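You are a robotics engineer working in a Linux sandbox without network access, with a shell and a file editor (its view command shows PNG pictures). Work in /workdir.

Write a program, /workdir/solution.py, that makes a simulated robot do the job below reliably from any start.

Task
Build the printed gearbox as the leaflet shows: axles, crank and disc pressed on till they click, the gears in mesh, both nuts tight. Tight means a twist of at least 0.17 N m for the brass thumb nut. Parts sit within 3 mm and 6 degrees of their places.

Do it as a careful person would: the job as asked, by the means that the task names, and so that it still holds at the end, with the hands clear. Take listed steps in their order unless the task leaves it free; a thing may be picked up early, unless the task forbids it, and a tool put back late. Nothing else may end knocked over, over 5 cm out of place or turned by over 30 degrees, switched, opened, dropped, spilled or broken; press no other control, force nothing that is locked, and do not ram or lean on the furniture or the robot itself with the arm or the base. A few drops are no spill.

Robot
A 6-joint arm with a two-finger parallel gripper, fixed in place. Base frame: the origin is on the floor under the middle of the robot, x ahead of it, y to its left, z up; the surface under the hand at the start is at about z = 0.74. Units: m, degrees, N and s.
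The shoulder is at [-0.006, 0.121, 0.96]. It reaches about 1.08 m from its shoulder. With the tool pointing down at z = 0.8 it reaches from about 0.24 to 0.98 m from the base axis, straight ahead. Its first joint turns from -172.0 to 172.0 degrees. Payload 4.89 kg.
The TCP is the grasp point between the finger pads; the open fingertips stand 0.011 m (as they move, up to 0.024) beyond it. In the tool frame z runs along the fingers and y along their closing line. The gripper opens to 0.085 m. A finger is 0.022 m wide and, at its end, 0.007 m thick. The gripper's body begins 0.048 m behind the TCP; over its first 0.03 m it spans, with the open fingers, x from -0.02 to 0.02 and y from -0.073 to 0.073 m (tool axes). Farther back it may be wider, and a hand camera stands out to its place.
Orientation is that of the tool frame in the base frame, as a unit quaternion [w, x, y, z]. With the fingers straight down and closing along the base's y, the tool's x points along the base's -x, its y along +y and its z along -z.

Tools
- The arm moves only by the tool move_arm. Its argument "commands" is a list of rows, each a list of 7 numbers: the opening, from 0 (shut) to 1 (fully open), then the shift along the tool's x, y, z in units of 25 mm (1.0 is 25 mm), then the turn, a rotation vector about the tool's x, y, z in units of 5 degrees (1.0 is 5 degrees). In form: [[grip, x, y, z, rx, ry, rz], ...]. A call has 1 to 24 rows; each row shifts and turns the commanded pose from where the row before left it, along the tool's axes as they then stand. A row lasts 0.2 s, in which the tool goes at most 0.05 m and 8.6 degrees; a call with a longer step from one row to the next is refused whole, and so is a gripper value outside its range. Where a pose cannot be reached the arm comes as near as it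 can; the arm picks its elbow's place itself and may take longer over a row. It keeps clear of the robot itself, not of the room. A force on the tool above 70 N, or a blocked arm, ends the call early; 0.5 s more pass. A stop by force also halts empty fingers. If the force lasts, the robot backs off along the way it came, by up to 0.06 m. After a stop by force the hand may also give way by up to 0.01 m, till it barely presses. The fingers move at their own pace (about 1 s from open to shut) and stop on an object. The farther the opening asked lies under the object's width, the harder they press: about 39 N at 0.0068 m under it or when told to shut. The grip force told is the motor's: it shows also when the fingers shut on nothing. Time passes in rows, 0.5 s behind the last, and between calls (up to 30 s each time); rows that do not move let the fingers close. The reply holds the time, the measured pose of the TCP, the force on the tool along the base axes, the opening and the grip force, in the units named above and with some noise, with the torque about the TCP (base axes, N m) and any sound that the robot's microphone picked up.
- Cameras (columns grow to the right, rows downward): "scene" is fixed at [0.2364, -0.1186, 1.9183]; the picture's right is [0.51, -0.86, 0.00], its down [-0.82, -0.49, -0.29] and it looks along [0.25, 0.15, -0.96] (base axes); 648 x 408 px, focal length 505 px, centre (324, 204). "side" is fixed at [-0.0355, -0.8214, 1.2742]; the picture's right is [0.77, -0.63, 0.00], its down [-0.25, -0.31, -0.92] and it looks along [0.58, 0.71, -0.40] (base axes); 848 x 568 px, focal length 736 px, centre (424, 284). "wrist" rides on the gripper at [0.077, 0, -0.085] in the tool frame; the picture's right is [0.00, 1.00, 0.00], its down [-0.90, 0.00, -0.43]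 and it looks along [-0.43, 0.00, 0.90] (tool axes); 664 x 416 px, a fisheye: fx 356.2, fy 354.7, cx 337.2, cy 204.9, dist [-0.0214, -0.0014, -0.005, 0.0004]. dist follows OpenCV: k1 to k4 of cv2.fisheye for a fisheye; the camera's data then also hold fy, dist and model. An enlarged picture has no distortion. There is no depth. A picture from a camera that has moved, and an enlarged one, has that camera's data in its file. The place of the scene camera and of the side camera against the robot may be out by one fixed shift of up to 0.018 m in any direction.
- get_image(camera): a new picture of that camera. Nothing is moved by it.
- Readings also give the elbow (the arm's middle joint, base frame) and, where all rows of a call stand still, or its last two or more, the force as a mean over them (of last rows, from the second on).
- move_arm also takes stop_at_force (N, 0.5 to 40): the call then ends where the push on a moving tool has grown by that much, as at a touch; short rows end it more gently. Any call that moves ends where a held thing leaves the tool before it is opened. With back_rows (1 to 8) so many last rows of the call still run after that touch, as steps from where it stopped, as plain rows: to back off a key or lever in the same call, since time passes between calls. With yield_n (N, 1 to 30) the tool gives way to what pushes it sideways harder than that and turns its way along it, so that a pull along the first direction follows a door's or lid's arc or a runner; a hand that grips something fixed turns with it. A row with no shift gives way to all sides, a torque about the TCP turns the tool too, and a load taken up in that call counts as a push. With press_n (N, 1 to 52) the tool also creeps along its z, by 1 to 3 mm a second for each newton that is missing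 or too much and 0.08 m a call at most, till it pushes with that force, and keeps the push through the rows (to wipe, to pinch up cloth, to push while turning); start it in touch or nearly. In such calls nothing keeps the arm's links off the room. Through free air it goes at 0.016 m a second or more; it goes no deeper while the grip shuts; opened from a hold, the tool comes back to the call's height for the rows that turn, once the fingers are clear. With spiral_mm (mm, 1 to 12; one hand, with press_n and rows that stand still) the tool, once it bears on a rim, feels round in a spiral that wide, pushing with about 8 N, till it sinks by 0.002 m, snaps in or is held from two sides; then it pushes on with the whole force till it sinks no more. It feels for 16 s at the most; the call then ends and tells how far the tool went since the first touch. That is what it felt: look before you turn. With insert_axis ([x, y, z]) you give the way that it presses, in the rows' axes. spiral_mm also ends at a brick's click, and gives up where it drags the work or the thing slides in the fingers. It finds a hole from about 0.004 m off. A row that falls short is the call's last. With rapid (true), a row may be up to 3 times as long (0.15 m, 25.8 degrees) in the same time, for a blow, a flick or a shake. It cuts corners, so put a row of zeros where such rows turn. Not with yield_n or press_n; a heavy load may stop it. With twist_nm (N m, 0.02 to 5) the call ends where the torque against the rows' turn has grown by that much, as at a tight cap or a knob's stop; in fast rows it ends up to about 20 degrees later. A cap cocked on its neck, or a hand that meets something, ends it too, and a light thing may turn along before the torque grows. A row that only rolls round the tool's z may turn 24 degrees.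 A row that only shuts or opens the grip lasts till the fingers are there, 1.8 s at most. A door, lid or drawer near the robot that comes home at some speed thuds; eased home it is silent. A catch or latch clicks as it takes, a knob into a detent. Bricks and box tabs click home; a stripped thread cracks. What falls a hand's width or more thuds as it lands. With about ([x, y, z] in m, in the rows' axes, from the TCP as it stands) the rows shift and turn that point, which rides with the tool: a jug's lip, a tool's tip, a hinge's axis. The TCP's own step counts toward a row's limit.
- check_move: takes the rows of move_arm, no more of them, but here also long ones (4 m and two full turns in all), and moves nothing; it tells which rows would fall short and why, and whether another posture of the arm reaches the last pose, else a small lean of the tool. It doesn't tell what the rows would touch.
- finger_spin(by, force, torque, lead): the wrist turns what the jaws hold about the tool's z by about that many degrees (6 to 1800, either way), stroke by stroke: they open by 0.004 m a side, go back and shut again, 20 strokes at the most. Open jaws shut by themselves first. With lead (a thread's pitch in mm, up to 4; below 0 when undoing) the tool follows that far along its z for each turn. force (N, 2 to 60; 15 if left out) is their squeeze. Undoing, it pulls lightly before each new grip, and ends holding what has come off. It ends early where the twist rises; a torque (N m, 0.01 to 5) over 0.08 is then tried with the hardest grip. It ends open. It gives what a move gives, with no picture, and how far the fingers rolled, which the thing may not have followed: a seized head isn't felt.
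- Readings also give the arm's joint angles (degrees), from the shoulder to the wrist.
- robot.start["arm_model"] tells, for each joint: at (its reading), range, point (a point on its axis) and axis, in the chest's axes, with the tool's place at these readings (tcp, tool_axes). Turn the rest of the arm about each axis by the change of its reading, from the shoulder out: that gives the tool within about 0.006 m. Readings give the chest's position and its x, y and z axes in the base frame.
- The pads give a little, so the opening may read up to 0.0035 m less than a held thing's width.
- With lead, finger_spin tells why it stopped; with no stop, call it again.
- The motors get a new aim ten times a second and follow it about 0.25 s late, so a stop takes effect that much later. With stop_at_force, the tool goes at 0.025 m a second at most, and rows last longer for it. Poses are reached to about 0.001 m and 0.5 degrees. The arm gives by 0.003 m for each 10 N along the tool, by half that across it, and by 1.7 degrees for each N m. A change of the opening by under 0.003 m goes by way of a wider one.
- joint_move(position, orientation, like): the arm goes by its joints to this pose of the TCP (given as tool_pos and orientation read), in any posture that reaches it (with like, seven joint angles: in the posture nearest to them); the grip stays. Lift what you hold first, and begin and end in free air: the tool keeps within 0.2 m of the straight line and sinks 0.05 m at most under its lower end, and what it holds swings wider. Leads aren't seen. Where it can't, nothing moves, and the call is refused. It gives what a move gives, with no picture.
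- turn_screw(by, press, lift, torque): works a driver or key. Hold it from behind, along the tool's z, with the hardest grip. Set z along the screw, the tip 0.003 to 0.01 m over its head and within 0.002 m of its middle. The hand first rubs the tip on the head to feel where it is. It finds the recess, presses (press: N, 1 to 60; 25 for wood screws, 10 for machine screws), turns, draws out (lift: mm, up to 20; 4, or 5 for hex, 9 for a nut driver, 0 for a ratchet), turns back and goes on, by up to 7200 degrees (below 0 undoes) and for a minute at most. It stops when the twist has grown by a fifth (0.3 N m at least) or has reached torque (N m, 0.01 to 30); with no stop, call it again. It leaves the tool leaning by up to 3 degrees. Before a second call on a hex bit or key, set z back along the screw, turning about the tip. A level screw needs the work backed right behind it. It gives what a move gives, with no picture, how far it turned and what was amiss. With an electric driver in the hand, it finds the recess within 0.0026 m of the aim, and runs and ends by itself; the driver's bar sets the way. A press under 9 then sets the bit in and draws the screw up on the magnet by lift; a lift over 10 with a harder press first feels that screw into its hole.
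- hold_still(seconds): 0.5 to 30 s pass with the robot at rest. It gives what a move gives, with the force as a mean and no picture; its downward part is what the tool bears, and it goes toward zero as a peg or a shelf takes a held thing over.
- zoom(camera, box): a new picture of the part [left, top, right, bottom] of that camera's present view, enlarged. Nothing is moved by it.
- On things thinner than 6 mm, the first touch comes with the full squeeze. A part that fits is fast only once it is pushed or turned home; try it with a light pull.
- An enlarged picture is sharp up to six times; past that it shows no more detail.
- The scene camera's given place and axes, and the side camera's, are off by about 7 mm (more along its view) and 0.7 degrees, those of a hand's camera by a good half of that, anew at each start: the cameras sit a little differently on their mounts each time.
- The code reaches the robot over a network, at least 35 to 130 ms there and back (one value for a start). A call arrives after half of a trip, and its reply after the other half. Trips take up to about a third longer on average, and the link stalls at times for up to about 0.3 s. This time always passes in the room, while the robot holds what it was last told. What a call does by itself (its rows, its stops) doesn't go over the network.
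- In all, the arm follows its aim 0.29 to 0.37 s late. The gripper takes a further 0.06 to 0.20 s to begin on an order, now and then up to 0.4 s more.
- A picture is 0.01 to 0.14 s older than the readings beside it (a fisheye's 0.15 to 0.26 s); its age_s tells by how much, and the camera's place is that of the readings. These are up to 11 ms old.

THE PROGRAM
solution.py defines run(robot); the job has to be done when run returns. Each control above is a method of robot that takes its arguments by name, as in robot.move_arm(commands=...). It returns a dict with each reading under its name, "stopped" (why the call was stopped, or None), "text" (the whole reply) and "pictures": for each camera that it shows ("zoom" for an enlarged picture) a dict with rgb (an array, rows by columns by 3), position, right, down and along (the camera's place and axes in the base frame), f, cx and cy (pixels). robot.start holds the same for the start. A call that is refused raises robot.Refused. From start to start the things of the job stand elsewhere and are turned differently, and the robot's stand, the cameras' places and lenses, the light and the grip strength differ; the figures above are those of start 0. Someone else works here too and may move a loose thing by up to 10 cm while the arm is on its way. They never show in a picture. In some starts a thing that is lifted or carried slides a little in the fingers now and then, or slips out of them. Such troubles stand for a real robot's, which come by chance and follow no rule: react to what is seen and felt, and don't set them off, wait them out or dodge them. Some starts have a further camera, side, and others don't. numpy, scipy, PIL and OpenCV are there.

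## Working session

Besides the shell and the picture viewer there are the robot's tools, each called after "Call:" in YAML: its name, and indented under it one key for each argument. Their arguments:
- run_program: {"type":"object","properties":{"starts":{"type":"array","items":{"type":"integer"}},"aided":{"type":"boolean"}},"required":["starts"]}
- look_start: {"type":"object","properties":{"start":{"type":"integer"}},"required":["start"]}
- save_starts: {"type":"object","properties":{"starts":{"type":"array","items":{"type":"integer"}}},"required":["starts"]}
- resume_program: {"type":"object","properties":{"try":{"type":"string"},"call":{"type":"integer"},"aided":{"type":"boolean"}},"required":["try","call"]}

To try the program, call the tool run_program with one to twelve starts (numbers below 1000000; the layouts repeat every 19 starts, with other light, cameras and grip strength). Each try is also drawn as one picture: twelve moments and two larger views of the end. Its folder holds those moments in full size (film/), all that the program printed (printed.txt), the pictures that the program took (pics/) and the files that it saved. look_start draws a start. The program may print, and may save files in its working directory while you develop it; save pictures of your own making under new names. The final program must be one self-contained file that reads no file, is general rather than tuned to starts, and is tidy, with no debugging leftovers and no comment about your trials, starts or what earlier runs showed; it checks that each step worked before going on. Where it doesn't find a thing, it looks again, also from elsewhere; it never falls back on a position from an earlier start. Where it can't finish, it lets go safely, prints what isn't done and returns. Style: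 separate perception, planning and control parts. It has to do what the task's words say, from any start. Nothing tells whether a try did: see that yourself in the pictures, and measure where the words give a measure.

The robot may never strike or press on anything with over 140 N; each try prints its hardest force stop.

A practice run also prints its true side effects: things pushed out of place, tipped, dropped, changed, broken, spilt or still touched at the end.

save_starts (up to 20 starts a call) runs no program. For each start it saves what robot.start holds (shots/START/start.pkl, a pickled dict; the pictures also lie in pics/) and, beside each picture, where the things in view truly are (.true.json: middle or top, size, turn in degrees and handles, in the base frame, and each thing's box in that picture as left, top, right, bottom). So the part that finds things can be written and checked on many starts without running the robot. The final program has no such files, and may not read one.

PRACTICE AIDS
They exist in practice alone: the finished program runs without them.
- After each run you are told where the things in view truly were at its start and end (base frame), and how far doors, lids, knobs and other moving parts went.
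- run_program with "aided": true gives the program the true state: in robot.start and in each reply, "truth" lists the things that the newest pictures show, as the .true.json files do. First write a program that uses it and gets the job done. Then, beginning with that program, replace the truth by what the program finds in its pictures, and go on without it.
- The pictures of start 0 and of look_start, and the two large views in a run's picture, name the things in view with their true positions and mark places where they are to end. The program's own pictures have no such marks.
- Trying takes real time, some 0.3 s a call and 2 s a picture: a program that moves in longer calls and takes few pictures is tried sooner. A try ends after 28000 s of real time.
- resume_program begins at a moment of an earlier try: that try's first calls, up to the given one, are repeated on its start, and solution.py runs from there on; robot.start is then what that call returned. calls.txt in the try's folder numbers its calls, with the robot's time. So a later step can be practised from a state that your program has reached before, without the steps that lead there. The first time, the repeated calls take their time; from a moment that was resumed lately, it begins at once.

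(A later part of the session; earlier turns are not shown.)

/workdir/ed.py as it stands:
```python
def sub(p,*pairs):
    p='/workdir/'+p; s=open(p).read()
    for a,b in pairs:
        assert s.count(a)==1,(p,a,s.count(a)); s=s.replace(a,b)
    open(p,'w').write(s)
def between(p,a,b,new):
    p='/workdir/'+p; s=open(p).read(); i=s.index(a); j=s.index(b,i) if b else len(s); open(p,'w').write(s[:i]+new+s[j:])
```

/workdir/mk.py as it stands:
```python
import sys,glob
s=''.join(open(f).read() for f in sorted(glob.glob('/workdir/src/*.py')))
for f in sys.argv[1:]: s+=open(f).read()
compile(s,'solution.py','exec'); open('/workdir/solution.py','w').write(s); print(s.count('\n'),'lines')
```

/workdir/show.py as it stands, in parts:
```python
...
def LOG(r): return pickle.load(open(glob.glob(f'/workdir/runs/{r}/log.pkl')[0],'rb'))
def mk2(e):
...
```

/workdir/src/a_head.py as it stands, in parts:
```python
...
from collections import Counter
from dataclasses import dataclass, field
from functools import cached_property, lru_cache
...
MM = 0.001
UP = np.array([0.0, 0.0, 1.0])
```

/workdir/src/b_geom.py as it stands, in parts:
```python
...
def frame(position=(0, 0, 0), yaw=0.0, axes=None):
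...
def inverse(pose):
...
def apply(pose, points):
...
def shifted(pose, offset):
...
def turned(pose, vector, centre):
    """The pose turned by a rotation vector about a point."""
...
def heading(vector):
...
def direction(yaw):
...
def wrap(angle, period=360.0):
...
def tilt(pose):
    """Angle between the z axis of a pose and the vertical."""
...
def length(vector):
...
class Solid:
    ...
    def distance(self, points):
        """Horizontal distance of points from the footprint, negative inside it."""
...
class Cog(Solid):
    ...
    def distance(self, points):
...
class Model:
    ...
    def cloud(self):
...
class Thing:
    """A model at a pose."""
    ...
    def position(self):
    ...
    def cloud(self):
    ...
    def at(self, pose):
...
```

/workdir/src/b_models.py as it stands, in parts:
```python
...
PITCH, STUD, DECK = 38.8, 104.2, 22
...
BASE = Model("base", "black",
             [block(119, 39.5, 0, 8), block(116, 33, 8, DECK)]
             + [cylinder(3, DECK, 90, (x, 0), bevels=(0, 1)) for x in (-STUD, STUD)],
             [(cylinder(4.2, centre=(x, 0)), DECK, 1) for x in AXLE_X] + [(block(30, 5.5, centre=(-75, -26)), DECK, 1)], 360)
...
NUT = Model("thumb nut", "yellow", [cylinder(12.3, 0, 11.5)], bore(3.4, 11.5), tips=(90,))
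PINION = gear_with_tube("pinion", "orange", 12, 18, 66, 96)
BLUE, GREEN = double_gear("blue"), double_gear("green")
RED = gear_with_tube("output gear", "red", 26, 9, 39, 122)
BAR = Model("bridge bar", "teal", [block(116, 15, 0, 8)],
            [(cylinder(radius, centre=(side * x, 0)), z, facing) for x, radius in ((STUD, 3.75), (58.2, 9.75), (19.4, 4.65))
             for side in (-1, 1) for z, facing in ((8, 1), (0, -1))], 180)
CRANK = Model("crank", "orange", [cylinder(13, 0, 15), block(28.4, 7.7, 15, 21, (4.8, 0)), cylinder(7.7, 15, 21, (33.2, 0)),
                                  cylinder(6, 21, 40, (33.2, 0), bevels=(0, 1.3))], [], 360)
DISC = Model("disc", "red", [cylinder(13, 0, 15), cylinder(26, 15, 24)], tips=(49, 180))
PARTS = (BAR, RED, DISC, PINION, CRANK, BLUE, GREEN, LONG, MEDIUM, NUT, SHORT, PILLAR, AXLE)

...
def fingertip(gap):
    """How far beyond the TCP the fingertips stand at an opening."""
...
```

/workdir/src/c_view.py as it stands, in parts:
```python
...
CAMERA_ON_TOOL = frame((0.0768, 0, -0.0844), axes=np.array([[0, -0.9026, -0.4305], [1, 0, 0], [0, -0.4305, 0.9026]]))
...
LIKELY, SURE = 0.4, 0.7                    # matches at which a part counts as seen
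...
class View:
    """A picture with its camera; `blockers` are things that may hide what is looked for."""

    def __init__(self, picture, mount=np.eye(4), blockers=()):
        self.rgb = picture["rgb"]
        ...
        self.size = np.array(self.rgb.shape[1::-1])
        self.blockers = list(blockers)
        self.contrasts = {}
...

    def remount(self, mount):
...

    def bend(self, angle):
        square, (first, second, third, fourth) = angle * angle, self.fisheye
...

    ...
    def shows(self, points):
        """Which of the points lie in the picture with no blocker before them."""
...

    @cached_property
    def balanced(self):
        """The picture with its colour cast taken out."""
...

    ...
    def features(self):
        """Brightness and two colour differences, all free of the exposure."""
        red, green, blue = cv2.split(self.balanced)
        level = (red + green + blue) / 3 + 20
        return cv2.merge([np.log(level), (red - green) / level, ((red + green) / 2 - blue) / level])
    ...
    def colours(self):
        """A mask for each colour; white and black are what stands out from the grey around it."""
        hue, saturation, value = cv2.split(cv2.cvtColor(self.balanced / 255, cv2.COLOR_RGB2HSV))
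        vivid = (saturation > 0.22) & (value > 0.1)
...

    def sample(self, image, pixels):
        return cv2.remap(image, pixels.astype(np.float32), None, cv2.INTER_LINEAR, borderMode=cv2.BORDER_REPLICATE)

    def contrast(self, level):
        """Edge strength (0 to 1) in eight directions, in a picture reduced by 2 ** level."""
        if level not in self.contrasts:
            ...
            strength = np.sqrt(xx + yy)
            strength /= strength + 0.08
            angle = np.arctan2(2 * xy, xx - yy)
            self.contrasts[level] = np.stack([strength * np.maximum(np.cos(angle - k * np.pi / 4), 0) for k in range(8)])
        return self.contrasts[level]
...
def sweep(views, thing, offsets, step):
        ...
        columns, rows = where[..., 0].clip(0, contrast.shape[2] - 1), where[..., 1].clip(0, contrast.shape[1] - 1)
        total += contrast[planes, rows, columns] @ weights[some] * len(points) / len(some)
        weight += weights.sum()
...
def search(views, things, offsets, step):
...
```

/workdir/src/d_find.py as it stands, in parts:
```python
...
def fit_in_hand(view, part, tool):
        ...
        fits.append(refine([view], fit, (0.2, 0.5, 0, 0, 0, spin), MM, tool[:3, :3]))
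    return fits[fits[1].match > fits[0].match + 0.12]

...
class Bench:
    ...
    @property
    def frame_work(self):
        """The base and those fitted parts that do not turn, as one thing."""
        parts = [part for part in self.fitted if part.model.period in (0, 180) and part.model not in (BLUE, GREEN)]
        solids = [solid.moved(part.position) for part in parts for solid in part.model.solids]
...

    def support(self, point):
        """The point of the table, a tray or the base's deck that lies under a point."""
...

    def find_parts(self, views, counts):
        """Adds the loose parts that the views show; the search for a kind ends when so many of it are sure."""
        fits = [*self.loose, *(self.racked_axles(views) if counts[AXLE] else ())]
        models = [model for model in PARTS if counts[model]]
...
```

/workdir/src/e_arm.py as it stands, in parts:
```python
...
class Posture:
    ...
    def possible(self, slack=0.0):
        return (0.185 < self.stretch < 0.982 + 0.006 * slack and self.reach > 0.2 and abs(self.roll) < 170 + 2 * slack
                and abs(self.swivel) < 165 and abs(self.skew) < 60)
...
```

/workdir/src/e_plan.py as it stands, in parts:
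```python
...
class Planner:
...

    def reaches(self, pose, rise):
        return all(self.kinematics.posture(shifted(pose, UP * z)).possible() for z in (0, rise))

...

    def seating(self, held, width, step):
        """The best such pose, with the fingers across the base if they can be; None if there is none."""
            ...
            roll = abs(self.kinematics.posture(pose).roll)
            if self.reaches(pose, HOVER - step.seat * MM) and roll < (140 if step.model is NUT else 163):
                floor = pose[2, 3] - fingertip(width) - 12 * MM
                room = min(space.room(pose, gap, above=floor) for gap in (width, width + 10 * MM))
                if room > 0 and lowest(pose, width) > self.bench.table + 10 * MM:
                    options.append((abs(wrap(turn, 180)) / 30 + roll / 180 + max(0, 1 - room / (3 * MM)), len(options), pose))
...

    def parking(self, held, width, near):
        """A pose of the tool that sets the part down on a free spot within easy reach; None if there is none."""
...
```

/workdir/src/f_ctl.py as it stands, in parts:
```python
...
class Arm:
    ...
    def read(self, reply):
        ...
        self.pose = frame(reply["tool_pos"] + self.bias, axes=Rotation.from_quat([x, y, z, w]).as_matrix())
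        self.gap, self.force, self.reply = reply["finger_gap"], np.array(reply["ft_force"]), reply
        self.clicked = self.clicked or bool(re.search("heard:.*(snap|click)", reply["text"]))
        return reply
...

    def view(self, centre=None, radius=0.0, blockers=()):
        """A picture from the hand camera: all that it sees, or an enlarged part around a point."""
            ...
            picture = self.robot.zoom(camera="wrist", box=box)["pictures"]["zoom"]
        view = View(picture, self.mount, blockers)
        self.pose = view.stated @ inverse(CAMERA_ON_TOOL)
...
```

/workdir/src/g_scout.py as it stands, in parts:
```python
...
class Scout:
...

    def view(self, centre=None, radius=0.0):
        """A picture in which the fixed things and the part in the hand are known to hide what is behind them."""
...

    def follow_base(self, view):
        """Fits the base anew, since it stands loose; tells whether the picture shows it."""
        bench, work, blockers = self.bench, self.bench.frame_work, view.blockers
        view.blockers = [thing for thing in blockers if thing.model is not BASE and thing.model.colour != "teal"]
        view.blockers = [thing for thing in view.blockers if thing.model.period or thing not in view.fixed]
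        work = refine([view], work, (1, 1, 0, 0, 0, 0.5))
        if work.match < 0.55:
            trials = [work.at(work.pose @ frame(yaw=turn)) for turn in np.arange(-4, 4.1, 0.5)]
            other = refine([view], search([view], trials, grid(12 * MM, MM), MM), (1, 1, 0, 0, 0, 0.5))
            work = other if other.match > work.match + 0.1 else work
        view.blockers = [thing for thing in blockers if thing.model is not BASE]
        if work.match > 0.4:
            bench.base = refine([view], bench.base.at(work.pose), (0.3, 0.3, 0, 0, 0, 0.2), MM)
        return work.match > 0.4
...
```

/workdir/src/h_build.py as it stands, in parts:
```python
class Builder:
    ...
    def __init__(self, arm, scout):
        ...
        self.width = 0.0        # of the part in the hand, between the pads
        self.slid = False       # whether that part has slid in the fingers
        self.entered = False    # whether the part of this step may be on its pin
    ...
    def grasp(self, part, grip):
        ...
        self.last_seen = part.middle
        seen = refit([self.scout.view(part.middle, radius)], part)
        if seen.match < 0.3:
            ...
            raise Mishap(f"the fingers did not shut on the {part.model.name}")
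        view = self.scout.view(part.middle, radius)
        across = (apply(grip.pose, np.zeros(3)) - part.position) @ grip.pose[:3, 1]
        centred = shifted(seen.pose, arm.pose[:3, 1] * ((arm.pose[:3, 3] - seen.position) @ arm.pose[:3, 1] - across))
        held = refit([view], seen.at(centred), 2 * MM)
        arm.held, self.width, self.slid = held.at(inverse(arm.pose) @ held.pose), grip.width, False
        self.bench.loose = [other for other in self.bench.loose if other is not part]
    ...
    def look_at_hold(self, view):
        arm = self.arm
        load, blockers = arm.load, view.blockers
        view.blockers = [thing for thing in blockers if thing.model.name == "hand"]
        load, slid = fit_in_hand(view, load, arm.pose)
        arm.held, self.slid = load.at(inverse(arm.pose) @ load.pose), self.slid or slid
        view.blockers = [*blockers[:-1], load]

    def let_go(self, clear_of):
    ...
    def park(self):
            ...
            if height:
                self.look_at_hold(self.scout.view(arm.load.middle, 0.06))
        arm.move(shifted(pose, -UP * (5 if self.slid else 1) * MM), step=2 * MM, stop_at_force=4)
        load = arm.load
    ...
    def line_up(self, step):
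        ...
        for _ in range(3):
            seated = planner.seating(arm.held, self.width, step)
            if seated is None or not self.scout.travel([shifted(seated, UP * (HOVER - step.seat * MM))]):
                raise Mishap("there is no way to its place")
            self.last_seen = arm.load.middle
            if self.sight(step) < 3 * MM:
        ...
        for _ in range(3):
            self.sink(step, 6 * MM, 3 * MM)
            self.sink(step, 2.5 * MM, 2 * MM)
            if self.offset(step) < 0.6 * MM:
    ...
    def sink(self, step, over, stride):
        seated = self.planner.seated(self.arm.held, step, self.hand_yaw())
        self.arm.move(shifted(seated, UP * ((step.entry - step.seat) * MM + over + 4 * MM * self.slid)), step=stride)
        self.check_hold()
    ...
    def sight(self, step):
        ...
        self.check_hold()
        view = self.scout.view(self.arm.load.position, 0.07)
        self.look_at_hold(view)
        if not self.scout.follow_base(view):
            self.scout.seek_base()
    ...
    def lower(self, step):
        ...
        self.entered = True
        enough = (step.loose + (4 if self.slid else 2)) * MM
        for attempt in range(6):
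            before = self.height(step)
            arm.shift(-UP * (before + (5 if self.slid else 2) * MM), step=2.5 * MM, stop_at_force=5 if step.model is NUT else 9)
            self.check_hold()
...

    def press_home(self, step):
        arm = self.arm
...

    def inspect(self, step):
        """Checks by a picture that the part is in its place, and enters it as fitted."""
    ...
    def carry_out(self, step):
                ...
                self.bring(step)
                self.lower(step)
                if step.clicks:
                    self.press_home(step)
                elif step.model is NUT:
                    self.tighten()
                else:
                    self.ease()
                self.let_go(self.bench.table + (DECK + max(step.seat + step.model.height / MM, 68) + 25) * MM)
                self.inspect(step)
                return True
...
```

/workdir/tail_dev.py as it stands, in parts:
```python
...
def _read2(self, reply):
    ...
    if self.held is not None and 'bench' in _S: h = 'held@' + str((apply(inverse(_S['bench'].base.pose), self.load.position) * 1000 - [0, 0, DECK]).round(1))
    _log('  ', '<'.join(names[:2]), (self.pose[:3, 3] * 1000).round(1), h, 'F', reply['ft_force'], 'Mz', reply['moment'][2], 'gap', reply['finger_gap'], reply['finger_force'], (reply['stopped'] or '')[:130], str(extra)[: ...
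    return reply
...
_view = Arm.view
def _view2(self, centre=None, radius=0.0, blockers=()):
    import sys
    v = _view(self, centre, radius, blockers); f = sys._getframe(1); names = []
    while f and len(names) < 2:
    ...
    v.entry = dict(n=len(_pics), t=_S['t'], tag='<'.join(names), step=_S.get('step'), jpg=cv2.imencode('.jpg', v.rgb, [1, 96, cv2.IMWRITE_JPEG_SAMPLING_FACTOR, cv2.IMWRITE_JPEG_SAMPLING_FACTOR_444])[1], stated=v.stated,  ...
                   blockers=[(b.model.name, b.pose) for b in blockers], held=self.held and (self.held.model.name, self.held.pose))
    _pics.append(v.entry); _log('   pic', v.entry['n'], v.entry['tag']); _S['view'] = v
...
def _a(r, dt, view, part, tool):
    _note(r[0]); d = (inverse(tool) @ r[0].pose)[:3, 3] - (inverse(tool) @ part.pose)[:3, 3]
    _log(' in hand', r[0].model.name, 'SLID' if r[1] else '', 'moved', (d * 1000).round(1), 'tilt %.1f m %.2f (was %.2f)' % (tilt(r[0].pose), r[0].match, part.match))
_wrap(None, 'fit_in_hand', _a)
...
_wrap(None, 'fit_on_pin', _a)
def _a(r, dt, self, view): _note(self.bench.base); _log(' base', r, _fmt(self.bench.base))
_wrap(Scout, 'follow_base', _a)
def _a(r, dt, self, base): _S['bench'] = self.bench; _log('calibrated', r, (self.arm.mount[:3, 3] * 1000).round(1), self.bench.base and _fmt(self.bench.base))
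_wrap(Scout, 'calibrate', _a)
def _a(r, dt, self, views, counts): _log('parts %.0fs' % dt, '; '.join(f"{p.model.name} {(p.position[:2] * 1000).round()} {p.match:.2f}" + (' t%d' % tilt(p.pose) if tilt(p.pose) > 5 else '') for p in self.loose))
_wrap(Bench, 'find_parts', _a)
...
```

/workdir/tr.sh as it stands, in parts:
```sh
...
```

```bash
cd /workdir && python - <<'EOF'
from ed import *
sub('src/a_head.py',("from dataclasses","from copy import copy\nfrom dataclasses"))
sub('src/b_models.py',("PARTS = (BAR,","TURNING = (PINION, BLUE, GREEN, RED, CRANK)\nPARTS = (BAR,"))
sub('src/c_view.py',('''    def __init__(self, picture, mount=np.eye(4), blockers=()):''','''    def __init__(self, picture, mount=np.eye(4)):'''),
("self.blockers = list(blockers)","self.blockers = []"),
('''    def bend(self''','''    def behind(self, things):
        """The same view with further blockers."""
        twin = copy(self)
        twin.blockers, twin.balanced, twin.features = [*self.blockers, *things], self.balanced, self.features
        return twin

    def bend(self'''))
sub('src/f_ctl.py',("def view(self, centre=None, radius=0.0, blockers=()):","def view(self, centre=None, radius=0.0):"),("View(picture, self.mount, blockers)","View(picture, self.mount)"),
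('''        self.gap, self.force, self.reply = reply["finger_gap"], np.array(reply["ft_force"]), reply
''','''        self.gap, self.squeeze = reply["finger_gap"], reply["finger_force"]
        self.force, self.reply = np.array(reply["ft_force"]), reply
'''))
sub('src/d_find.py',("def frame_work","def framework"),("if part.model.period in (0, 180) and part.model not in (BLUE, GREEN)]","if part.model not in TURNING]"))
sub('src/e_arm.py',("return (0.185 < self.stretch <","return (0.185 - 0.005 * slack < self.stretch <"))
sub('src/e_plan.py',('''    def reaches(self, pose, rise):
        return all(self.kinematics.posture(shifted(pose, UP * z)).possible() for z in (0, rise))''','''    def reaches(self, pose, rise, slack=0):
        return all(self.kinematics.posture(shifted(pose, UP * z)).possible(slack) for z in (0, rise))'''),
("def seating(self, held, width, step):","def seating(self, held, width, step, slack=0):"),
("HOVER - step.seat * MM) and roll < (140 if step.model is NUT else 163):","HOVER - step.seat * MM, slack) and roll < (140 if step.model is NUT else 163) + 4 * slack:"),
("if room > 0 and lowest","if room > -slack * MM and lowest"))
between('src/g_scout.py','    def view(self',None,'''    def masked(self, view, *things):
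        """The view behind some things and the part in the hand."""
        return view.behind([*things, self.arm.load] if self.arm.held else things)

    def scan(self, wishes, distance, *doubtful):
        """Whole pictures of some points, each from about a given side."""
        space = self.planner.space(*doubtful)
        return [self.masked(self.arm.view()) for target, yaw in wishes
                if self.travel(space.viewpoints(target, distance, yaw, 15), space)]

    def survey(self, *doubtful, turn=0):
        bench = self.bench.pose
        return self.scan([(apply(bench, (x, y, 0)), heading(bench[:3, 0]) + turn) for x, y in SURVEY], 0.37, *doubtful)

    def scan_around(self, point):
        return self.scan([(point, self.outward(point) + turn) for turn in (0, 70, -70)], 0.33)

    def explore(self):
        """Finds the fixtures, the base, the error of the camera's mount and the parts."""
        bench = self.bench
        for turn in (0, 40, -40):
            doubtful = [bench.leaflet.at(shifted(bench.leaflet.pose, bench.pose[:3, :3] @ (-0.02, y, 0))) for y in (-0.11, 0.09)]
            views = self.survey(*doubtful, turn=turn)
            bench.find_fixtures(views)
            if self.calibrate(find_base([view.behind([bench.leaflet]) for view in views], bench.pose)):
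                break
        else:
            raise Mishap("the base was not found")
        for view in views:
            view.remount(self.arm.mount)
        bench.find_fixtures(views)
        bench.find_parts(views)

    def calibrate(self, base):
        """Finds the camera's mount from pictures of the base, and tells whether they agree."""
        bench, deck, views = self.bench, base.position + UP * DECK * MM, []
        space, yaw = Space(self.arm.kinematics, bench.table + 0.075, [bench.leaflet]), self.outward(deck)
        for aside, distance, turn, *lean in CALIBRATION:
            pose = space.lookout(deck + direction(yaw + 90) * aside, distance, yaw + turn, *lean)
            if space.free(pose) and self.travel([pose], space):
                views.append(self.arm.view(deck, 0.13))
        if len(views) < 4:
            return False
        mount, base = calibrate(views, base)
        if base.match > 0.6:
            self.arm.mount, bench.base, bench.pose[2, 3] = mount, base, base.position[2]
        return base.match > 0.6

    def seek(self, model, near):
        """Looks for a kind of part around a point, and then all over the bench."""
        bench = self.bench
        for look in (lambda: self.scan_around(bench.support(near)), self.survey, lambda: self.survey(turn=50)):
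            if sum(part.model is model for part in bench.loose) < bench.needed[model]:
                bench.find_parts(look())

    def close_up(self, part, turn=0):
        """An enlarged picture of a loose part with nothing before it."""
        space = self.planner.space()
        others = [thing for thing in space.things if thing is not part]
        if not self.travel(space.viewpoints(part.middle, 0.2, self.outward(part.middle) + turn, 20, others), space):
            raise Mishap(f"there is no way to look at the {part.model.name}")
        return self.arm.view(part.middle, max(part.model.radius, part.model.height / 2) + 0.025).behind(self.bench.fixed)

    def examine(self, part):
        """A loose part as it looks from close by, or None if it is gone; the bench is brought up to date."""
        bench, views = self.bench, []
        tip = min((0, *part.model.tips), key=lambda tip: abs(tip - tilt(part.pose)))
        ground = np.r_[part.cloud[:, :2].mean(0), part.cloud[:, 2].min()]
        for turn in (0, 70):
            views.append(self.close_up(part, turn))
            fit = fit_part(views, part.model, tip, ground)
            if fit.match > 0.55 and not tip or fit.match < 0.2:
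                break
        bench.loose.remove(part)
        if fit.match < LIKELY:
            self.seek(part.model, part.middle)
            return None
        whole = self.arm.view().behind(bench.fixed)
        near = [other for other in bench.loose if length(other.middle - fit.middle) < 0.2 and whole.shows(other.cloud).mean() > 0.8]
        bench.loose.append(fit)
        for other in near:
            if other in bench.loose and refit([whole], other).match < 0.22:
                bench.loose.remove(other)
                self.seek(other.model, other.middle)
        return fit if fit in bench.loose else None

    def seek_base(self):
        bench = self.bench
        base = find_base([view.behind([bench.leaflet]) for view in self.scan_around(bench.base.position)], bench.pose)
        bench.base = base.at(frame(np.r_[base.position[:2], bench.table], base.yaw))

    def on_pin(self, step):
        """The part of a step on its pin, or None if it does not show there from any of three sides."""
        bench, place = self.bench, apply(self.bench.base.pose, step.place)
        for turn in (None, 90, -90):
            if turn is not None:
                self.travel(self.planner.space().viewpoints(place, 0.22, bench.base.yaw + turn, 30))
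            view = self.arm.view(place, 0.09)
            bench.follow_base(view.behind([Thing(step.model, bench.base.pose @ frame(step.place))]))
            part = fit_on_pin(view.behind(bench.fixed), step.model, bench.base, step.place, (step.entry - step.seat) * MM)
            if part.match > 0.5:
                return part
        return None
''')
sub('src/d_find.py',('''    def support(self, point):''','''    def follow_base(self, view):
        """Fits the base anew, since it stands loose; tells whether the picture shows it."""
        wheels = view.behind(part for part in self.assembly if part.model in TURNING)
        work = refine([wheels], self.framework, (1, 1, 0, 0, 0, 0.5))
        if work.match < 0.55:
            trials = [work.at(work.pose @ frame(yaw=turn)) for turn in np.arange(-4, 4.1, 0.5)]
            other = refine([wheels], search([wheels], trials, grid(12 * MM, MM), MM), (1, 1, 0, 0, 0, 0.5))
            work = other if other.match > work.match + 0.1 else work
        if work.match > 0.4:
            self.base = refine([view.behind(self.assembly)], self.base.at(work.pose), (0.3, 0.3, 0, 0, 0, 0.2), MM)
        return work.match > 0.4

    def support(self, point):'''),
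('''    def find_parts(self, views, counts):
        """Adds the loose parts that the views show; the search for a kind ends when so many of it are sure."""
''','''    def find_parts(self, views):
        """Adds the loose parts that the views show; the search for a kind ends when enough of it are sure."""
        views, counts = [view.behind(self.fixed) for view in views], self.needed
'''))
sub('src/h_build.py',
("seen = refit([self.scout.view(part.middle, radius)], part)","seen = refit([arm.view(part.middle, radius).behind(self.bench.fixed)], part)"),
("view = self.scout.view(part.middle, radius)\n        across = (apply(grip.pose, np.zeros(3)) - part.position)","view = arm.view(part.middle, radius).behind(self.bench.fixed)\n        across = (grip.pose[:3, 3] - part.position)"),
('''        load, blockers = arm.load, view.blockers
        view.blockers = [thing for thing in blockers if thing.model.name == "hand"]
        load, slid = fit_in_hand(view, load, arm.pose)
        arm.held, self.slid = load.at(inverse(arm.pose) @ load.pose), self.slid or slid
        view.blockers = [*blockers[:-1], load]
''','''        load = fit_in_hand(view, arm.load, arm.pose)
        self.slid += length(load.middle - arm.load.middle)
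        arm.held = load.at(inverse(arm.pose) @ load.pose)
'''),
("self.slid = False       # whether that part has slid in the fingers","self.slid = 0.0         # how far that part was seen to slide in the fingers"),
("held.pose), grip.width, False","held.pose), grip.width, 0.0"),
("self.look_at_hold(self.scout.view(arm.load.middle, 0.06))","self.look_at_hold(arm.view(arm.load.middle, 0.06))"),
("-UP * (5 if self.slid else 1) * MM), step=2 * MM, stop_at_force=4)","-UP * (MM + self.slid)), step=2 * MM, stop_at_force=4)"),
('''            seated = planner.seating(arm.held, self.width, step)
            if seated is None or not self.scout.travel([shifted(seated, UP * (HOVER - step.seat * MM))]):
                raise Mishap("there is no way to its place")
''','''            seated = planner.seating(arm.held, self.width, step, slack=2)
            if seated is None or not self.scout.travel([shifted(seated, UP * (HOVER - step.seat * MM))]):
                self.park()
                raise Mishap("there is no way to its place with this grip")
'''),
('''            self.sink(step, 6 * MM, 3 * MM)
            self.sink(step, 2.5 * MM, 2 * MM)''','''            self.sink(step, 7 * MM, 3 * MM)
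            self.sink(step, 3.5 * MM, 2 * MM)'''),
("+ over + 4 * MM * self.slid))","+ over + self.slid))"),
('''        view = self.scout.view(self.arm.load.position, 0.07)
        self.look_at_hold(view)
        if not self.scout.follow_base(view):''','''        view = self.arm.view(self.arm.load.position, 0.07)
        self.look_at_hold(view)
        if not self.bench.follow_base(self.scout.masked(view)):'''),
("enough = (step.loose + (4 if self.slid else 2)) * MM","enough = (step.loose + 3.5) * MM"),
("(before + (5 if self.slid else 2) * MM)","(before + 4 * MM + self.slid)"),
('''                self.lower(step)
                if step.clicks:
                    self.press_home(step)
                elif step.model is NUT:
                    self.tighten()
                else:
                    self.ease()
                self.let_go(self.bench.table + (DECK + max(step.seat + step.model.height / MM, 68) + 25) * MM)
''','''                self.lower(step)
                self.fasten(step)
'''))
between('src/h_build.py','    def press_home','    def inspect','''    def fasten(self, step):
        """Presses or screws the part home if it needs that, and takes the hand off it."""
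        arm = self.arm
        if step.clicks:
            arm.follow([], still=4, press_n=0.5 * arm.squeeze, **self.downward())
        self.ease()
        if step.model is NUT:
            self.tighten()
        self.let_go(self.bench.table + (DECK + max(step.seat + step.model.height / MM, 68) + 25) * MM)
        if step.clicks and not arm.clicked:
            self.push_home(step)

    def push_home(self, step):
        """Presses on a part with the shut fingertips till it clicks."""
        arm, part = self.arm, self.scout.on_pin(step)
        if part is None:
            raise Mishap("it does not show on its pin")
        face = apply(part.pose, UP * max(solid.high for solid in part.model.solids if solid.distance(np.zeros(2)) < 0))
        arm.set_fingers(0, still=2)
        poses = self.planner.pushing(face, 0.03)
        if not self.scout.travel(poses):
            raise Mishap("there is no way to press on it")
        arm.shift(-UP * 0.035, step=3 * MM, stop_at_force=5)
        for force in (15, 25, 35, 45):
            if not arm.clicked:
                arm.follow([], still=4, press_n=force)
        self.rise(face[2] + 0.05)
        if not arm.clicked:
            raise Mishap("it did not click")

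    def tighten(self):
        """Runs the nut down till it is tight, and tries it."""
        arm = self.arm
        arm.held = None
        for _ in range(7):
            twisted = arm.spin(by=1800, lead=1.0, torque=0.25)
            if arm.gap < self.width:
                raise Mishap("it came off its stud")
            if twisted:
                arm.set_fingers(0, still=2)
                if not arm.move(turned(arm.aim, -UP * 16, arm.aim[:3, 3]), twist_nm=0.2):
                    return
        raise Mishap("it did not come tight")

''')
sub('src/e_plan.py',('''    def parking(self''','''    def pushing(self, point, height):
        """Poses of the shut hand, straight above a point, from which it can press on it."""
        space = self.space()
        for turn in sorted(range(0, 360, 15), key=lambda turn: abs(wrap(turn - 90, 180))):
            pose = frame(point + UP * fingertip(0), axes=hand_axes(self.bench.base.yaw + turn))
            if self.reaches(pose, height) and space.room(pose, 0, above=point[2] + MM) > 2 * MM:
                yield shifted(pose, UP * height)

    def parking(self'''))
sub('tail_dev.py',("def _view2(self, centre=None, radius=0.0, blockers=()):","def _view2(self, centre=None, radius=0.0):"),("_view(self, centre, radius, blockers)","_view(self, centre, radius)"),
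("for b in blockers]","for b in (_S['bench'].fixed if 'bench' in _S and _S['bench'].base else [])]"),
('''    _note(r[0]); d = (inverse(tool) @ r[0].pose)[:3, 3] - (inverse(tool) @ part.pose)[:3, 3]
    _log(' in hand', r[0].model.name, 'SLID' if r[1] else '', 'moved', (d * 1000).round(1), 'tilt %.1f m %.2f (was %.2f)' % (tilt(r[0].pose), r[0].match, part.match))''',
'''    _note(r); d = (inverse(tool) @ r.pose)[:3, 3] - (inverse(tool) @ part.pose)[:3, 3]
    _log(' in hand', r.model.name, 'SLID' if length(d) > .0007 else '', 'moved', (d * 1000).round(1), 'tilt %.1f m %.2f (was %.2f)' % (tilt(r.pose), r.match, part.match))'''),
('''def _a(r, dt, self, view): _note(self.bench.base); _log(' base', r, _fmt(self.bench.base))
_wrap(Scout, 'follow_base', _a)''','''def _a(r, dt, self, view): _note(self.base); _log(' base', r, _fmt(self.base))
_wrap(Bench, 'follow_base', _a)'''),("def _a(r, dt, self, views, counts):","def _a(r, dt, self, views):"),
("(reply['stopped'] or '')[:130], str(extra)[:300] if extra else ''","str(extra)[:200] if extra else '', (reply['stopped'] or '')[:130]"))
EOF
python mk.py tail_dev.py
cat > t34.py <<'EOF'
from show import *
exec(open('src/e_plan.py').read().split('@dataclass\nclass Grip')[0].split('@dataclass\nclass Step')[0]) if 0 else None
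for r in sys.argv[1:]:
    L=LOG(r); P=L['pics']; prev=None
    for e in P:
        if e['tag'].startswith('sight') or e['tag'].startswith('on_pin'):
            v=mk2(e); tool=v.stated@inverse(CAMERA_ON_TOOL); B=Bench(L['bench']['pose']); bl=[Thing(MODELS[a],p) for a,p in e['blockers']]
            B.base=[b for b in bl if b.model is BASE][0]; B.fitted=[b.at(inverse(B.base.pose)@b.pose) for b in bl if b.model in PARTS]; txt=''
            if e['held']:
                h=Thing(MODELS[e['held'][0]],tool@e['held'][1],.75); t0=time.time(); f=fit_in_hand(v,h,tool); txt=f"{h.model.name} {((inverse(tool)@f.pose)[:3,3]*1000-e['held'][1][:3,3]*1000).round(1)} tilt {tilt(f.pose):.1f} {f.match:.2f} {time.time()-t0:.1f}s"; v=v.behind([f])
            else: v=v.behind([Thing(STEPS[e['step']].model,B.base.pose@frame(STEPS[e['step']].place))])
            old=[t for t in e['things'] if t[0]=='base'][0]; t0=time.time(); wm=refine([v.behind(p for p in B.assembly if p.model in TURNING)],B.framework,(1,1,0,0,0,.5)).match; ok=B.follow_base(v)
            print(e['n'],txt,'| base',ok,((B.base.position-old[1][:3,3])*1000).round(1)[:2],round(wm,2),round(B.base.match,2),f'{time.time()-t0:.1f}s')
EOF
python t34.py 012_start3 | tail -34; python t34.py 012_start2 | head -2
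```

```text
1880 lines
22 axle [ 0.1 -0.1  0. ] tilt 0.0 0.85 0.1s | base True [-0.  0.] 0.8 0.8 0.1s
23 axle [-0. -0.  0.] tilt 0.0 0.79 0.0s | base True [ 0. -0.] 0.79 0.79 0.1s
24  | base True [-0.  0.] 0.86 0.87 0.1s
29 axle [0.  0.2 0. ] tilt 0.0 0.69 0.0s | base True [-0.  0.] 0.8 0.78 0.1s
30 axle [ 0.  -0.1  0. ] tilt 0.0 0.65 0.0s | base True [0. 0.] 0.85 0.82 0.1s
31  | base True [0. 0.] 0.9 0.9 0.1s
36 axle [0.5 0.1 0. ] tilt 0.0 0.71 0.0s | base True [0. 0.] 0.84 0.79 0.1s
37 axle [-0.  -0.1  0. ] tilt 0.0 0.66 0.0s | base True [0. 0.] 0.89 0.89 0.1s
38  | base True [0. 0.] 0.89 0.82 0.1s
43 axle [0.1 0.4 0. ] tilt 0.0 0.63 0.0s | base True [0. 0.] 0.85 0.84 0.1s
44 axle [ 0.2 -0.2  0. ] tilt 0.0 0.70 0.0s | base True [0.1 0. ] 0.77 0.79 0.1s
45  | base True [ 0. -0.] 0.9 0.83 0.1s
50 short spacer [0.1 0.  0. ] tilt 0.0 0.62 0.0s | base True [0. 0.] 0.79 0.77 0.1s
51  | base True [0. 0.] 0.85 0.79 0.1s
56 medium spacer [0.2 0.  0. ] tilt 0.5 0.72 0.0s | base True [-0.   0.1] 0.79 0.78 0.1s
57  | base True [-0.  0.] 0.85 0.79 0.1s
62 long spacer [0.1 0.1 0. ] tilt 0.0 0.74 0.0s | base True [0.  0.1] 0.78 0.77 0.1s
63  | base True [0.  0.1] 0.85 0.85 0.1s
68 pinion [ 0.1 -0.   0. ] tilt 0.2 0.84 0.0s | base True [ 0. -0.] 0.82 0.82 0.1s
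69  | base True [0. 0.] 0.86 0.86 0.1s
74 blue gear [-0.1  0.   0. ] tilt 0.0 0.65 0.0s | base True [0. 0.] 0.77 0.77 0.1s
75  | base True [0. 0.] 0.83 0.88 0.2s
80 green gear [-0.  0.  0.] tilt 0.3 0.69 0.0s | base True [0.  0.1] 0.78 0.74 0.1s
81  | base True [0. 0.] 0.82 0.77 0.2s
86 output gear [-0.1 -0.   0. ] tilt 0.2 0.83 0.0s | base True [0.1 0.2] 0.81 0.8 0.1s
87  | base True [0. 0.] 0.84 0.75 0.1s
92 pillar [-0. -0.  0.] tilt 0.1 0.77 0.0s | base True [0.1 0. ] 0.75 0.76 0.2s
93  | base True [ 0. -0.] 0.89 0.9 0.2s
98 pillar [0.  0.2 0. ] tilt 0.0 0.72 0.0s | base True [-0.  0.] 0.83 0.82 0.1s
99 pillar [ 0.  -0.1  0. ] tilt 0.0 0.72 0.0s | base True [0. 0.] 0.8 0.79 0.1s
100  | base True [0.1 0. ] 0.85 0.82 0.1s
22 axle [0.2 0.6 0. ] tilt 0.0 0.58 0.0s | base True [-0.  0.] 0.88 0.88 0.1s
23 axle [0.1 0.1 0. ] tilt 0.1 0.75 0.0s | base True [ 0. -0.] 0.83 0.84 0.1sTraceback (most recent call last):
  File "/workdir/t34.py", line 10, in <module>
    h=Thing(MODELS[e['held'][0]],tool@e['held'][1],.75); t0=time.time(); f=fit_in_hand(v,h,tool); txt=f"{h.model.name} {((inverse(tool)@f.pose)[:3,3]*1000-e['held'][1][:3,3]*1000).round(1)} tilt {tilt(f.pose):.1f} {f.match:.2f} {time.time()-t0:.1f}s"; v=v.behind([f])
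                                                                           ~~~~~~~~~~~^^^^^^^^^^
  File "all", line 761, in fit_in_hand
TypeError: list indices must be integers or slices, not numpy.bool
Traceback (most recent call last):
  File "/workdir/t34.py", line 10, in <module>
    h=Thing(MODELS[e['held'][0]],tool@e['held'][1],.75); t0=time.time(); f=fit_in_hand(v,h,tool); txt=f"{h.model.name} {((inverse(tool)@f.pose)[:3,3]*1000-e['held'][1][:3,3]*1000).round(1)} tilt {tilt(f.pose):.1f} {f.match:.2f} {time.time()-t0:.1f}s"; v=v.behind([f])
                                                                           ~~~~~~~~~~~^^^^^^^^^^
  File "all", line 761, in fit_in_hand
TypeError: list indices must be integers or slices, not numpy.bool
```

```bash
cd /workdir && python - <<'EOF'
from ed import *
sub('src/d_find.py',("    return fits[fits[1].match > fits[0].match + 0.12]","    return fits[1] if fits[1].match > fits[0].match + 0.12 else fits[0]"))
EOF
python mk.py tail_dev.py; python t34.py 012_start3 | tail -14; python t34.py 012_start4 2>&1| head -7; python t34.py 012_start0 | awk '{print}' | grep -c .; python t34.py 012_start0 | grep -E "0\.[0-5][0-9] 0.*s \|"
```

```text
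1880 lines
100  | base True [0.1 0. ] 0.85 0.82 0.1s
105 medium spacer [-1.1  0.1 -0.8] tilt 0.3 0.70 0.3s | base True [0.  0.2] 0.79 0.78 0.2s
106  | base True [0. 0.] 0.83 0.88 0.2s
111 short spacer [ 0.1 -0.   0. ] tilt 0.0 0.78 0.0s | base True [0.  0.2] 0.77 0.79 0.2s
112  | base True [0.  0.1] 0.82 0.83 0.2s
117 bridge bar [0.8 0.  0.7] tilt 0.0 0.76 0.2s | base True [0. 0.] 0.9 0.9 0.2s
118  | base True [0. 0.] 0.85 0.88 0.2s
123 thumb nut [-0.2  0.1  0. ] tilt 0.3 0.61 0.0s | base True [0.1 0. ] 0.72 0.77 0.2s
124  | base True [0.1 0.1] 0.84 0.81 0.2s
129 thumb nut [1.  0.2 0.8] tilt 0.0 0.50 0.2s | base True [0.1 0.2] 0.89 0.83 0.2s
130 thumb nut [ 0.  -0.1  0. ] tilt 0.0 0.59 0.0s | base True [0.1 0.2] 0.85 0.76 0.2s
131  | base True [-0.4 -0.1] 0.73 0.64 0.3s
132  | base True [4.3 0. ] 0.74 0.67 0.3s
133  | base True [0.  0.1] 0.43 0.84 0.7s
22 axle [ 0.3 -0.4  0. ] tilt 0.4 0.68 0.1s | base True [0. 0.] 0.86 0.86 0.1s
23 axle [-0.2  0.   0. ] tilt 0.3 0.80 0.1s | base True [-0. -0.] 0.79 0.79 0.1s
24  | base True [0. 0.] 0.74 0.75 0.1s
29 axle [ 0.2 -0.5  0. ] tilt 0.3 0.65 0.0s | base True [-0. -0.] 0.85 0.84 0.1s
30 axle [-0.1 -0.   0. ] tilt 0.0 0.86 0.0s | base True [-0.  0.] 0.8 0.8 0.1s
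31 axle [1.7 0.5 1. ] tilt 0.0 0.50 0.2s | base True [-0. -0.] 0.76 0.76 0.1s
32 axle [ 3.   0.1 -4. ] tilt 17.6 0.75 0.3s | base True [-0.  0.] 0.73 0.72 0.1s
28
```

Call:
run_program:
  starts: [1,2,3,4,6,7,8,9,10,11,12,13]

```text
start 1: the simulator could not run this start; take another

start 2: the simulator could not run this start; take another

start 3: the simulator could not run this start; take another

start 4: the simulator could not run this start; take another

start 6: the simulator could not run this start; take another

start 7: the simulator could not run this start; take another

start 8: the simulator could not run this start; take another

start 9: the simulator could not run this start; take another

start 10: the simulator could not run this start; take another

start 11: the simulator could not run this start; take another

start 12: the simulator could not run this start; take another

start 13: the simulator could not run this start; take another
```

```bash
cd /workdir; ls runs | tail -5; ls runs/013* 2>/dev/null | head; df -h /workdir | tail -1; du -sh runs
```

```text
013_start4
013_start6
013_start7
013_start8
013_start9
runs/013_start1:
pics
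printed.txt
solution.py
trace.txt

runs/013_start10:
pics
printed.txt
solution.py
/dev/vda        252G  3.1G   79G   4% /
1.7G	runs
```

```bash
cd /workdir && for d in runs/013_*; do echo $d $(stat -c %y $d/solution.py | cut -c12-19) $(stat -c %y $d/trace.txt | cut -c12-19) $(ls $d/pics | wc -l) "$(cat $d/printed.txt | tail -2 | cut -c1-200)" $(tail -1 $d/trace.txt | cut -c1-100); done; free -g; nproc
```

```text
runs/013_start1 02:50:19 02:52:37 42  66.6 calibrated True [ -1.2 -1.2 -10.7] base [584.3 169. 738.9] yaw -14.2 tilt 0.0 m 0.87
runs/013_start10 02:50:20 02:52:42 42  71.9 calibrated True [-1.8 0. -6.5] base [651.7 45.3 739.3] yaw -90.1 tilt 0.0 m 0.87
runs/013_start11 02:49:33 02:51:55 42  71.2 calibrated True [6. 2.5 2.8] base [478.7 -23.1 739.2] yaw -5.3 tilt 0.0 m 0.90
runs/013_start12 02:51:09 02:57:20 42  66.2 pic 17 calibrate<explore
runs/013_start13 02:50:19 02:52:34 42  67.1 calibrated True [0.4 0.9 7.5] base [625.1 169.1 738.9] yaw -89.5 tilt 0.0 m 0.86
runs/013_start2 02:49:29 02:51:44 42  67.4 calibrated True [ 3.5 3. -2. ] base [544. 60.6 738.6] yaw -1.0 tilt 0.0 m 0.88
runs/013_start3 02:49:32 02:51:49 42  64.8 calibrated True [ 2.5 -0.8 -4.7] base [612.3 13.5 738.8] yaw -89.8 tilt 0.0 m 0.87
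runs/013_start4 02:49:33 02:51:52 42  64.8 calibrated True [ -2.7 1. -10.4] base [578.5 90.2 738.8] yaw 11.8 tilt 0.0 m 0.90
runs/013_start6 02:51:14 02:57:21 38  62.0 pic 15 calibrate<explore
runs/013_start7 02:51:11 03:09:45 42  69.5 calibrated True [ 1.7 1.4 -1.1] base [564.7 97.3 739.3] yaw -92.4 tilt 0.0 m 0.82
runs/013_start8 02:50:20 02:52:42 42  67.0 calibrated True [ 5.3 -0.9 2.9] base [659.3 -18.5 739.2] yaw 21.2 tilt 0.0 m 0.83
runs/013_start9 02:51:10 03:09:44 42  67.5 calibrated True [0.5 2. 3.7] base [503.2 51.8 738.9] yaw 62.7 tilt 0.0 m 0.89
               total        used        free      shared  buff/cache   available
Mem:               3           0           3           0           0           3
Swap:              0           0           0
2
```

```bash
cd /workdir && head -42 runs/012_start0/trace.txt | grep pic | tr '\n' ' '; sed -i "s/^m,B.base=calibrate/print(b.position,b.yaw,b.match,[len(v.edges(b)[0]) for v in C])\nm,B.base=calibrate/" t35.py; python t35.py 2>&1 | tail -9
```

```text
    2.1    pic 0 scan<survey     4.8    pic 1 scan<survey     7.5    pic 2 scan<survey    11.4    pic 3 scan<survey    13.7    pic 4 scan<survey    16.4    pic 5 scan<survey    20.5    pic 6 scan<survey    23.3    pic 7 scan<survey    26.1    pic 8 scan<survey    41.0    pic 9 calibrate<explore    43.3    pic 10 calibrate<explore    45.6    pic 11 calibrate<explore    48.4    pic 12 calibrate<explore    52.4    pic 13 calibrate<explore    56.2    pic 14 calibrate<explore    65.1    pic 15 calibrate<explore    68.3    pic 16 calibrate<explore   105.2    pic 17 close_up<examine Traceback (most recent call last):
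  File "/workdir/t35.py", line 9, in <module>
    m,B.base=calibrate(C,b); mem('cal'); del C; B.pose[2,3]=B.base.position[2]
             ~~~~~~~~~^^^^^
  File "all", line 630, in calibrate
  File "all", line 515, in nearest_edges
  File "all", line 486, in sample
cv2.error: OpenCV(4.12.0) /io/opencv/modules/imgproc/src/imgwarp.cpp:1703: error: (-215:Assertion failed) !_map1.empty() in function 'remap'
```

```bash
cd /workdir && python - <<'EOF'
from ed import *
sub('src/c_view.py',
('''    @cached_property
    def balanced(self):''','''    def balanced(self):'''),
("cv2.split(self.balanced)\n","cv2.split(self.balanced())\n"),("cv2.cvtColor(self.balanced / 255","cv2.cvtColor(self.balanced() / 255"),
("twin.blockers, twin.balanced, twin.features = [*self.blockers, *things], self.balanced, self.features","twin.blockers, twin.features = [*self.blockers, *things], self.features"),
('''"""Edge strength (0 to 1) in eight''','''"""Edge strength (0 to 255) in eight'''),
("strength /= strength + 0.08","strength *= 255 / (strength + 0.08)"),
("np.stack([strength * np.maximum(np.cos(angle - k * np.pi / 4), 0) for k in range(8)])","np.stack([(strength * np.maximum(np.cos(angle - k * np.pi / 4), 0)).astype(np.uint8)\n                                              for k in range(8)])"),
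("@ weights[some] * len(points) / len(some)","@ weights[some] * len(points) / len(some) / 255"),
('''    def sample(self, image, pixels):
''','''    def sample(self, image, pixels):
        if not pixels.size:
            return np.zeros((*pixels.shape[:2], 3))
'''))
EOF
sed -i "s/\[:18\]/[:17]/" t35.py; python t35.py; MALLOC_ARENA_MAX=1 OMP_NUM_THREADS=1 python t35.py | tail -3
```

```text
import 90 MB peak 90 now 0.8 s
log 100 MB peak 100 now 0.8 s
(416, 664, 3) (664, 664, 3)
views 117 MB peak 117 now 0.8 s
fixtures 184 MB peak 181 now 5.6 s
base 205 MB peak 198 now 10.8 s
[ 0.3939 -0.0234  0.7438] 20.867991529118825 0.8314996269634722 [549, 491, 626, 745, 694, 689, 587, 522]
cal 255 MB peak 255 now 14.9 s
fix 255 MB peak 198 now 19.9 s
parts 255 MB peak 214 now 47.3 s
20
fix 253 MB peak 201 now 14.4 s
parts 253 MB peak 213 now 40.2 s
20
```

```bash
cd /workdir && rm -rf runs/013_* && python mk.py tail_dev.py
```

```text
1882 lines
```

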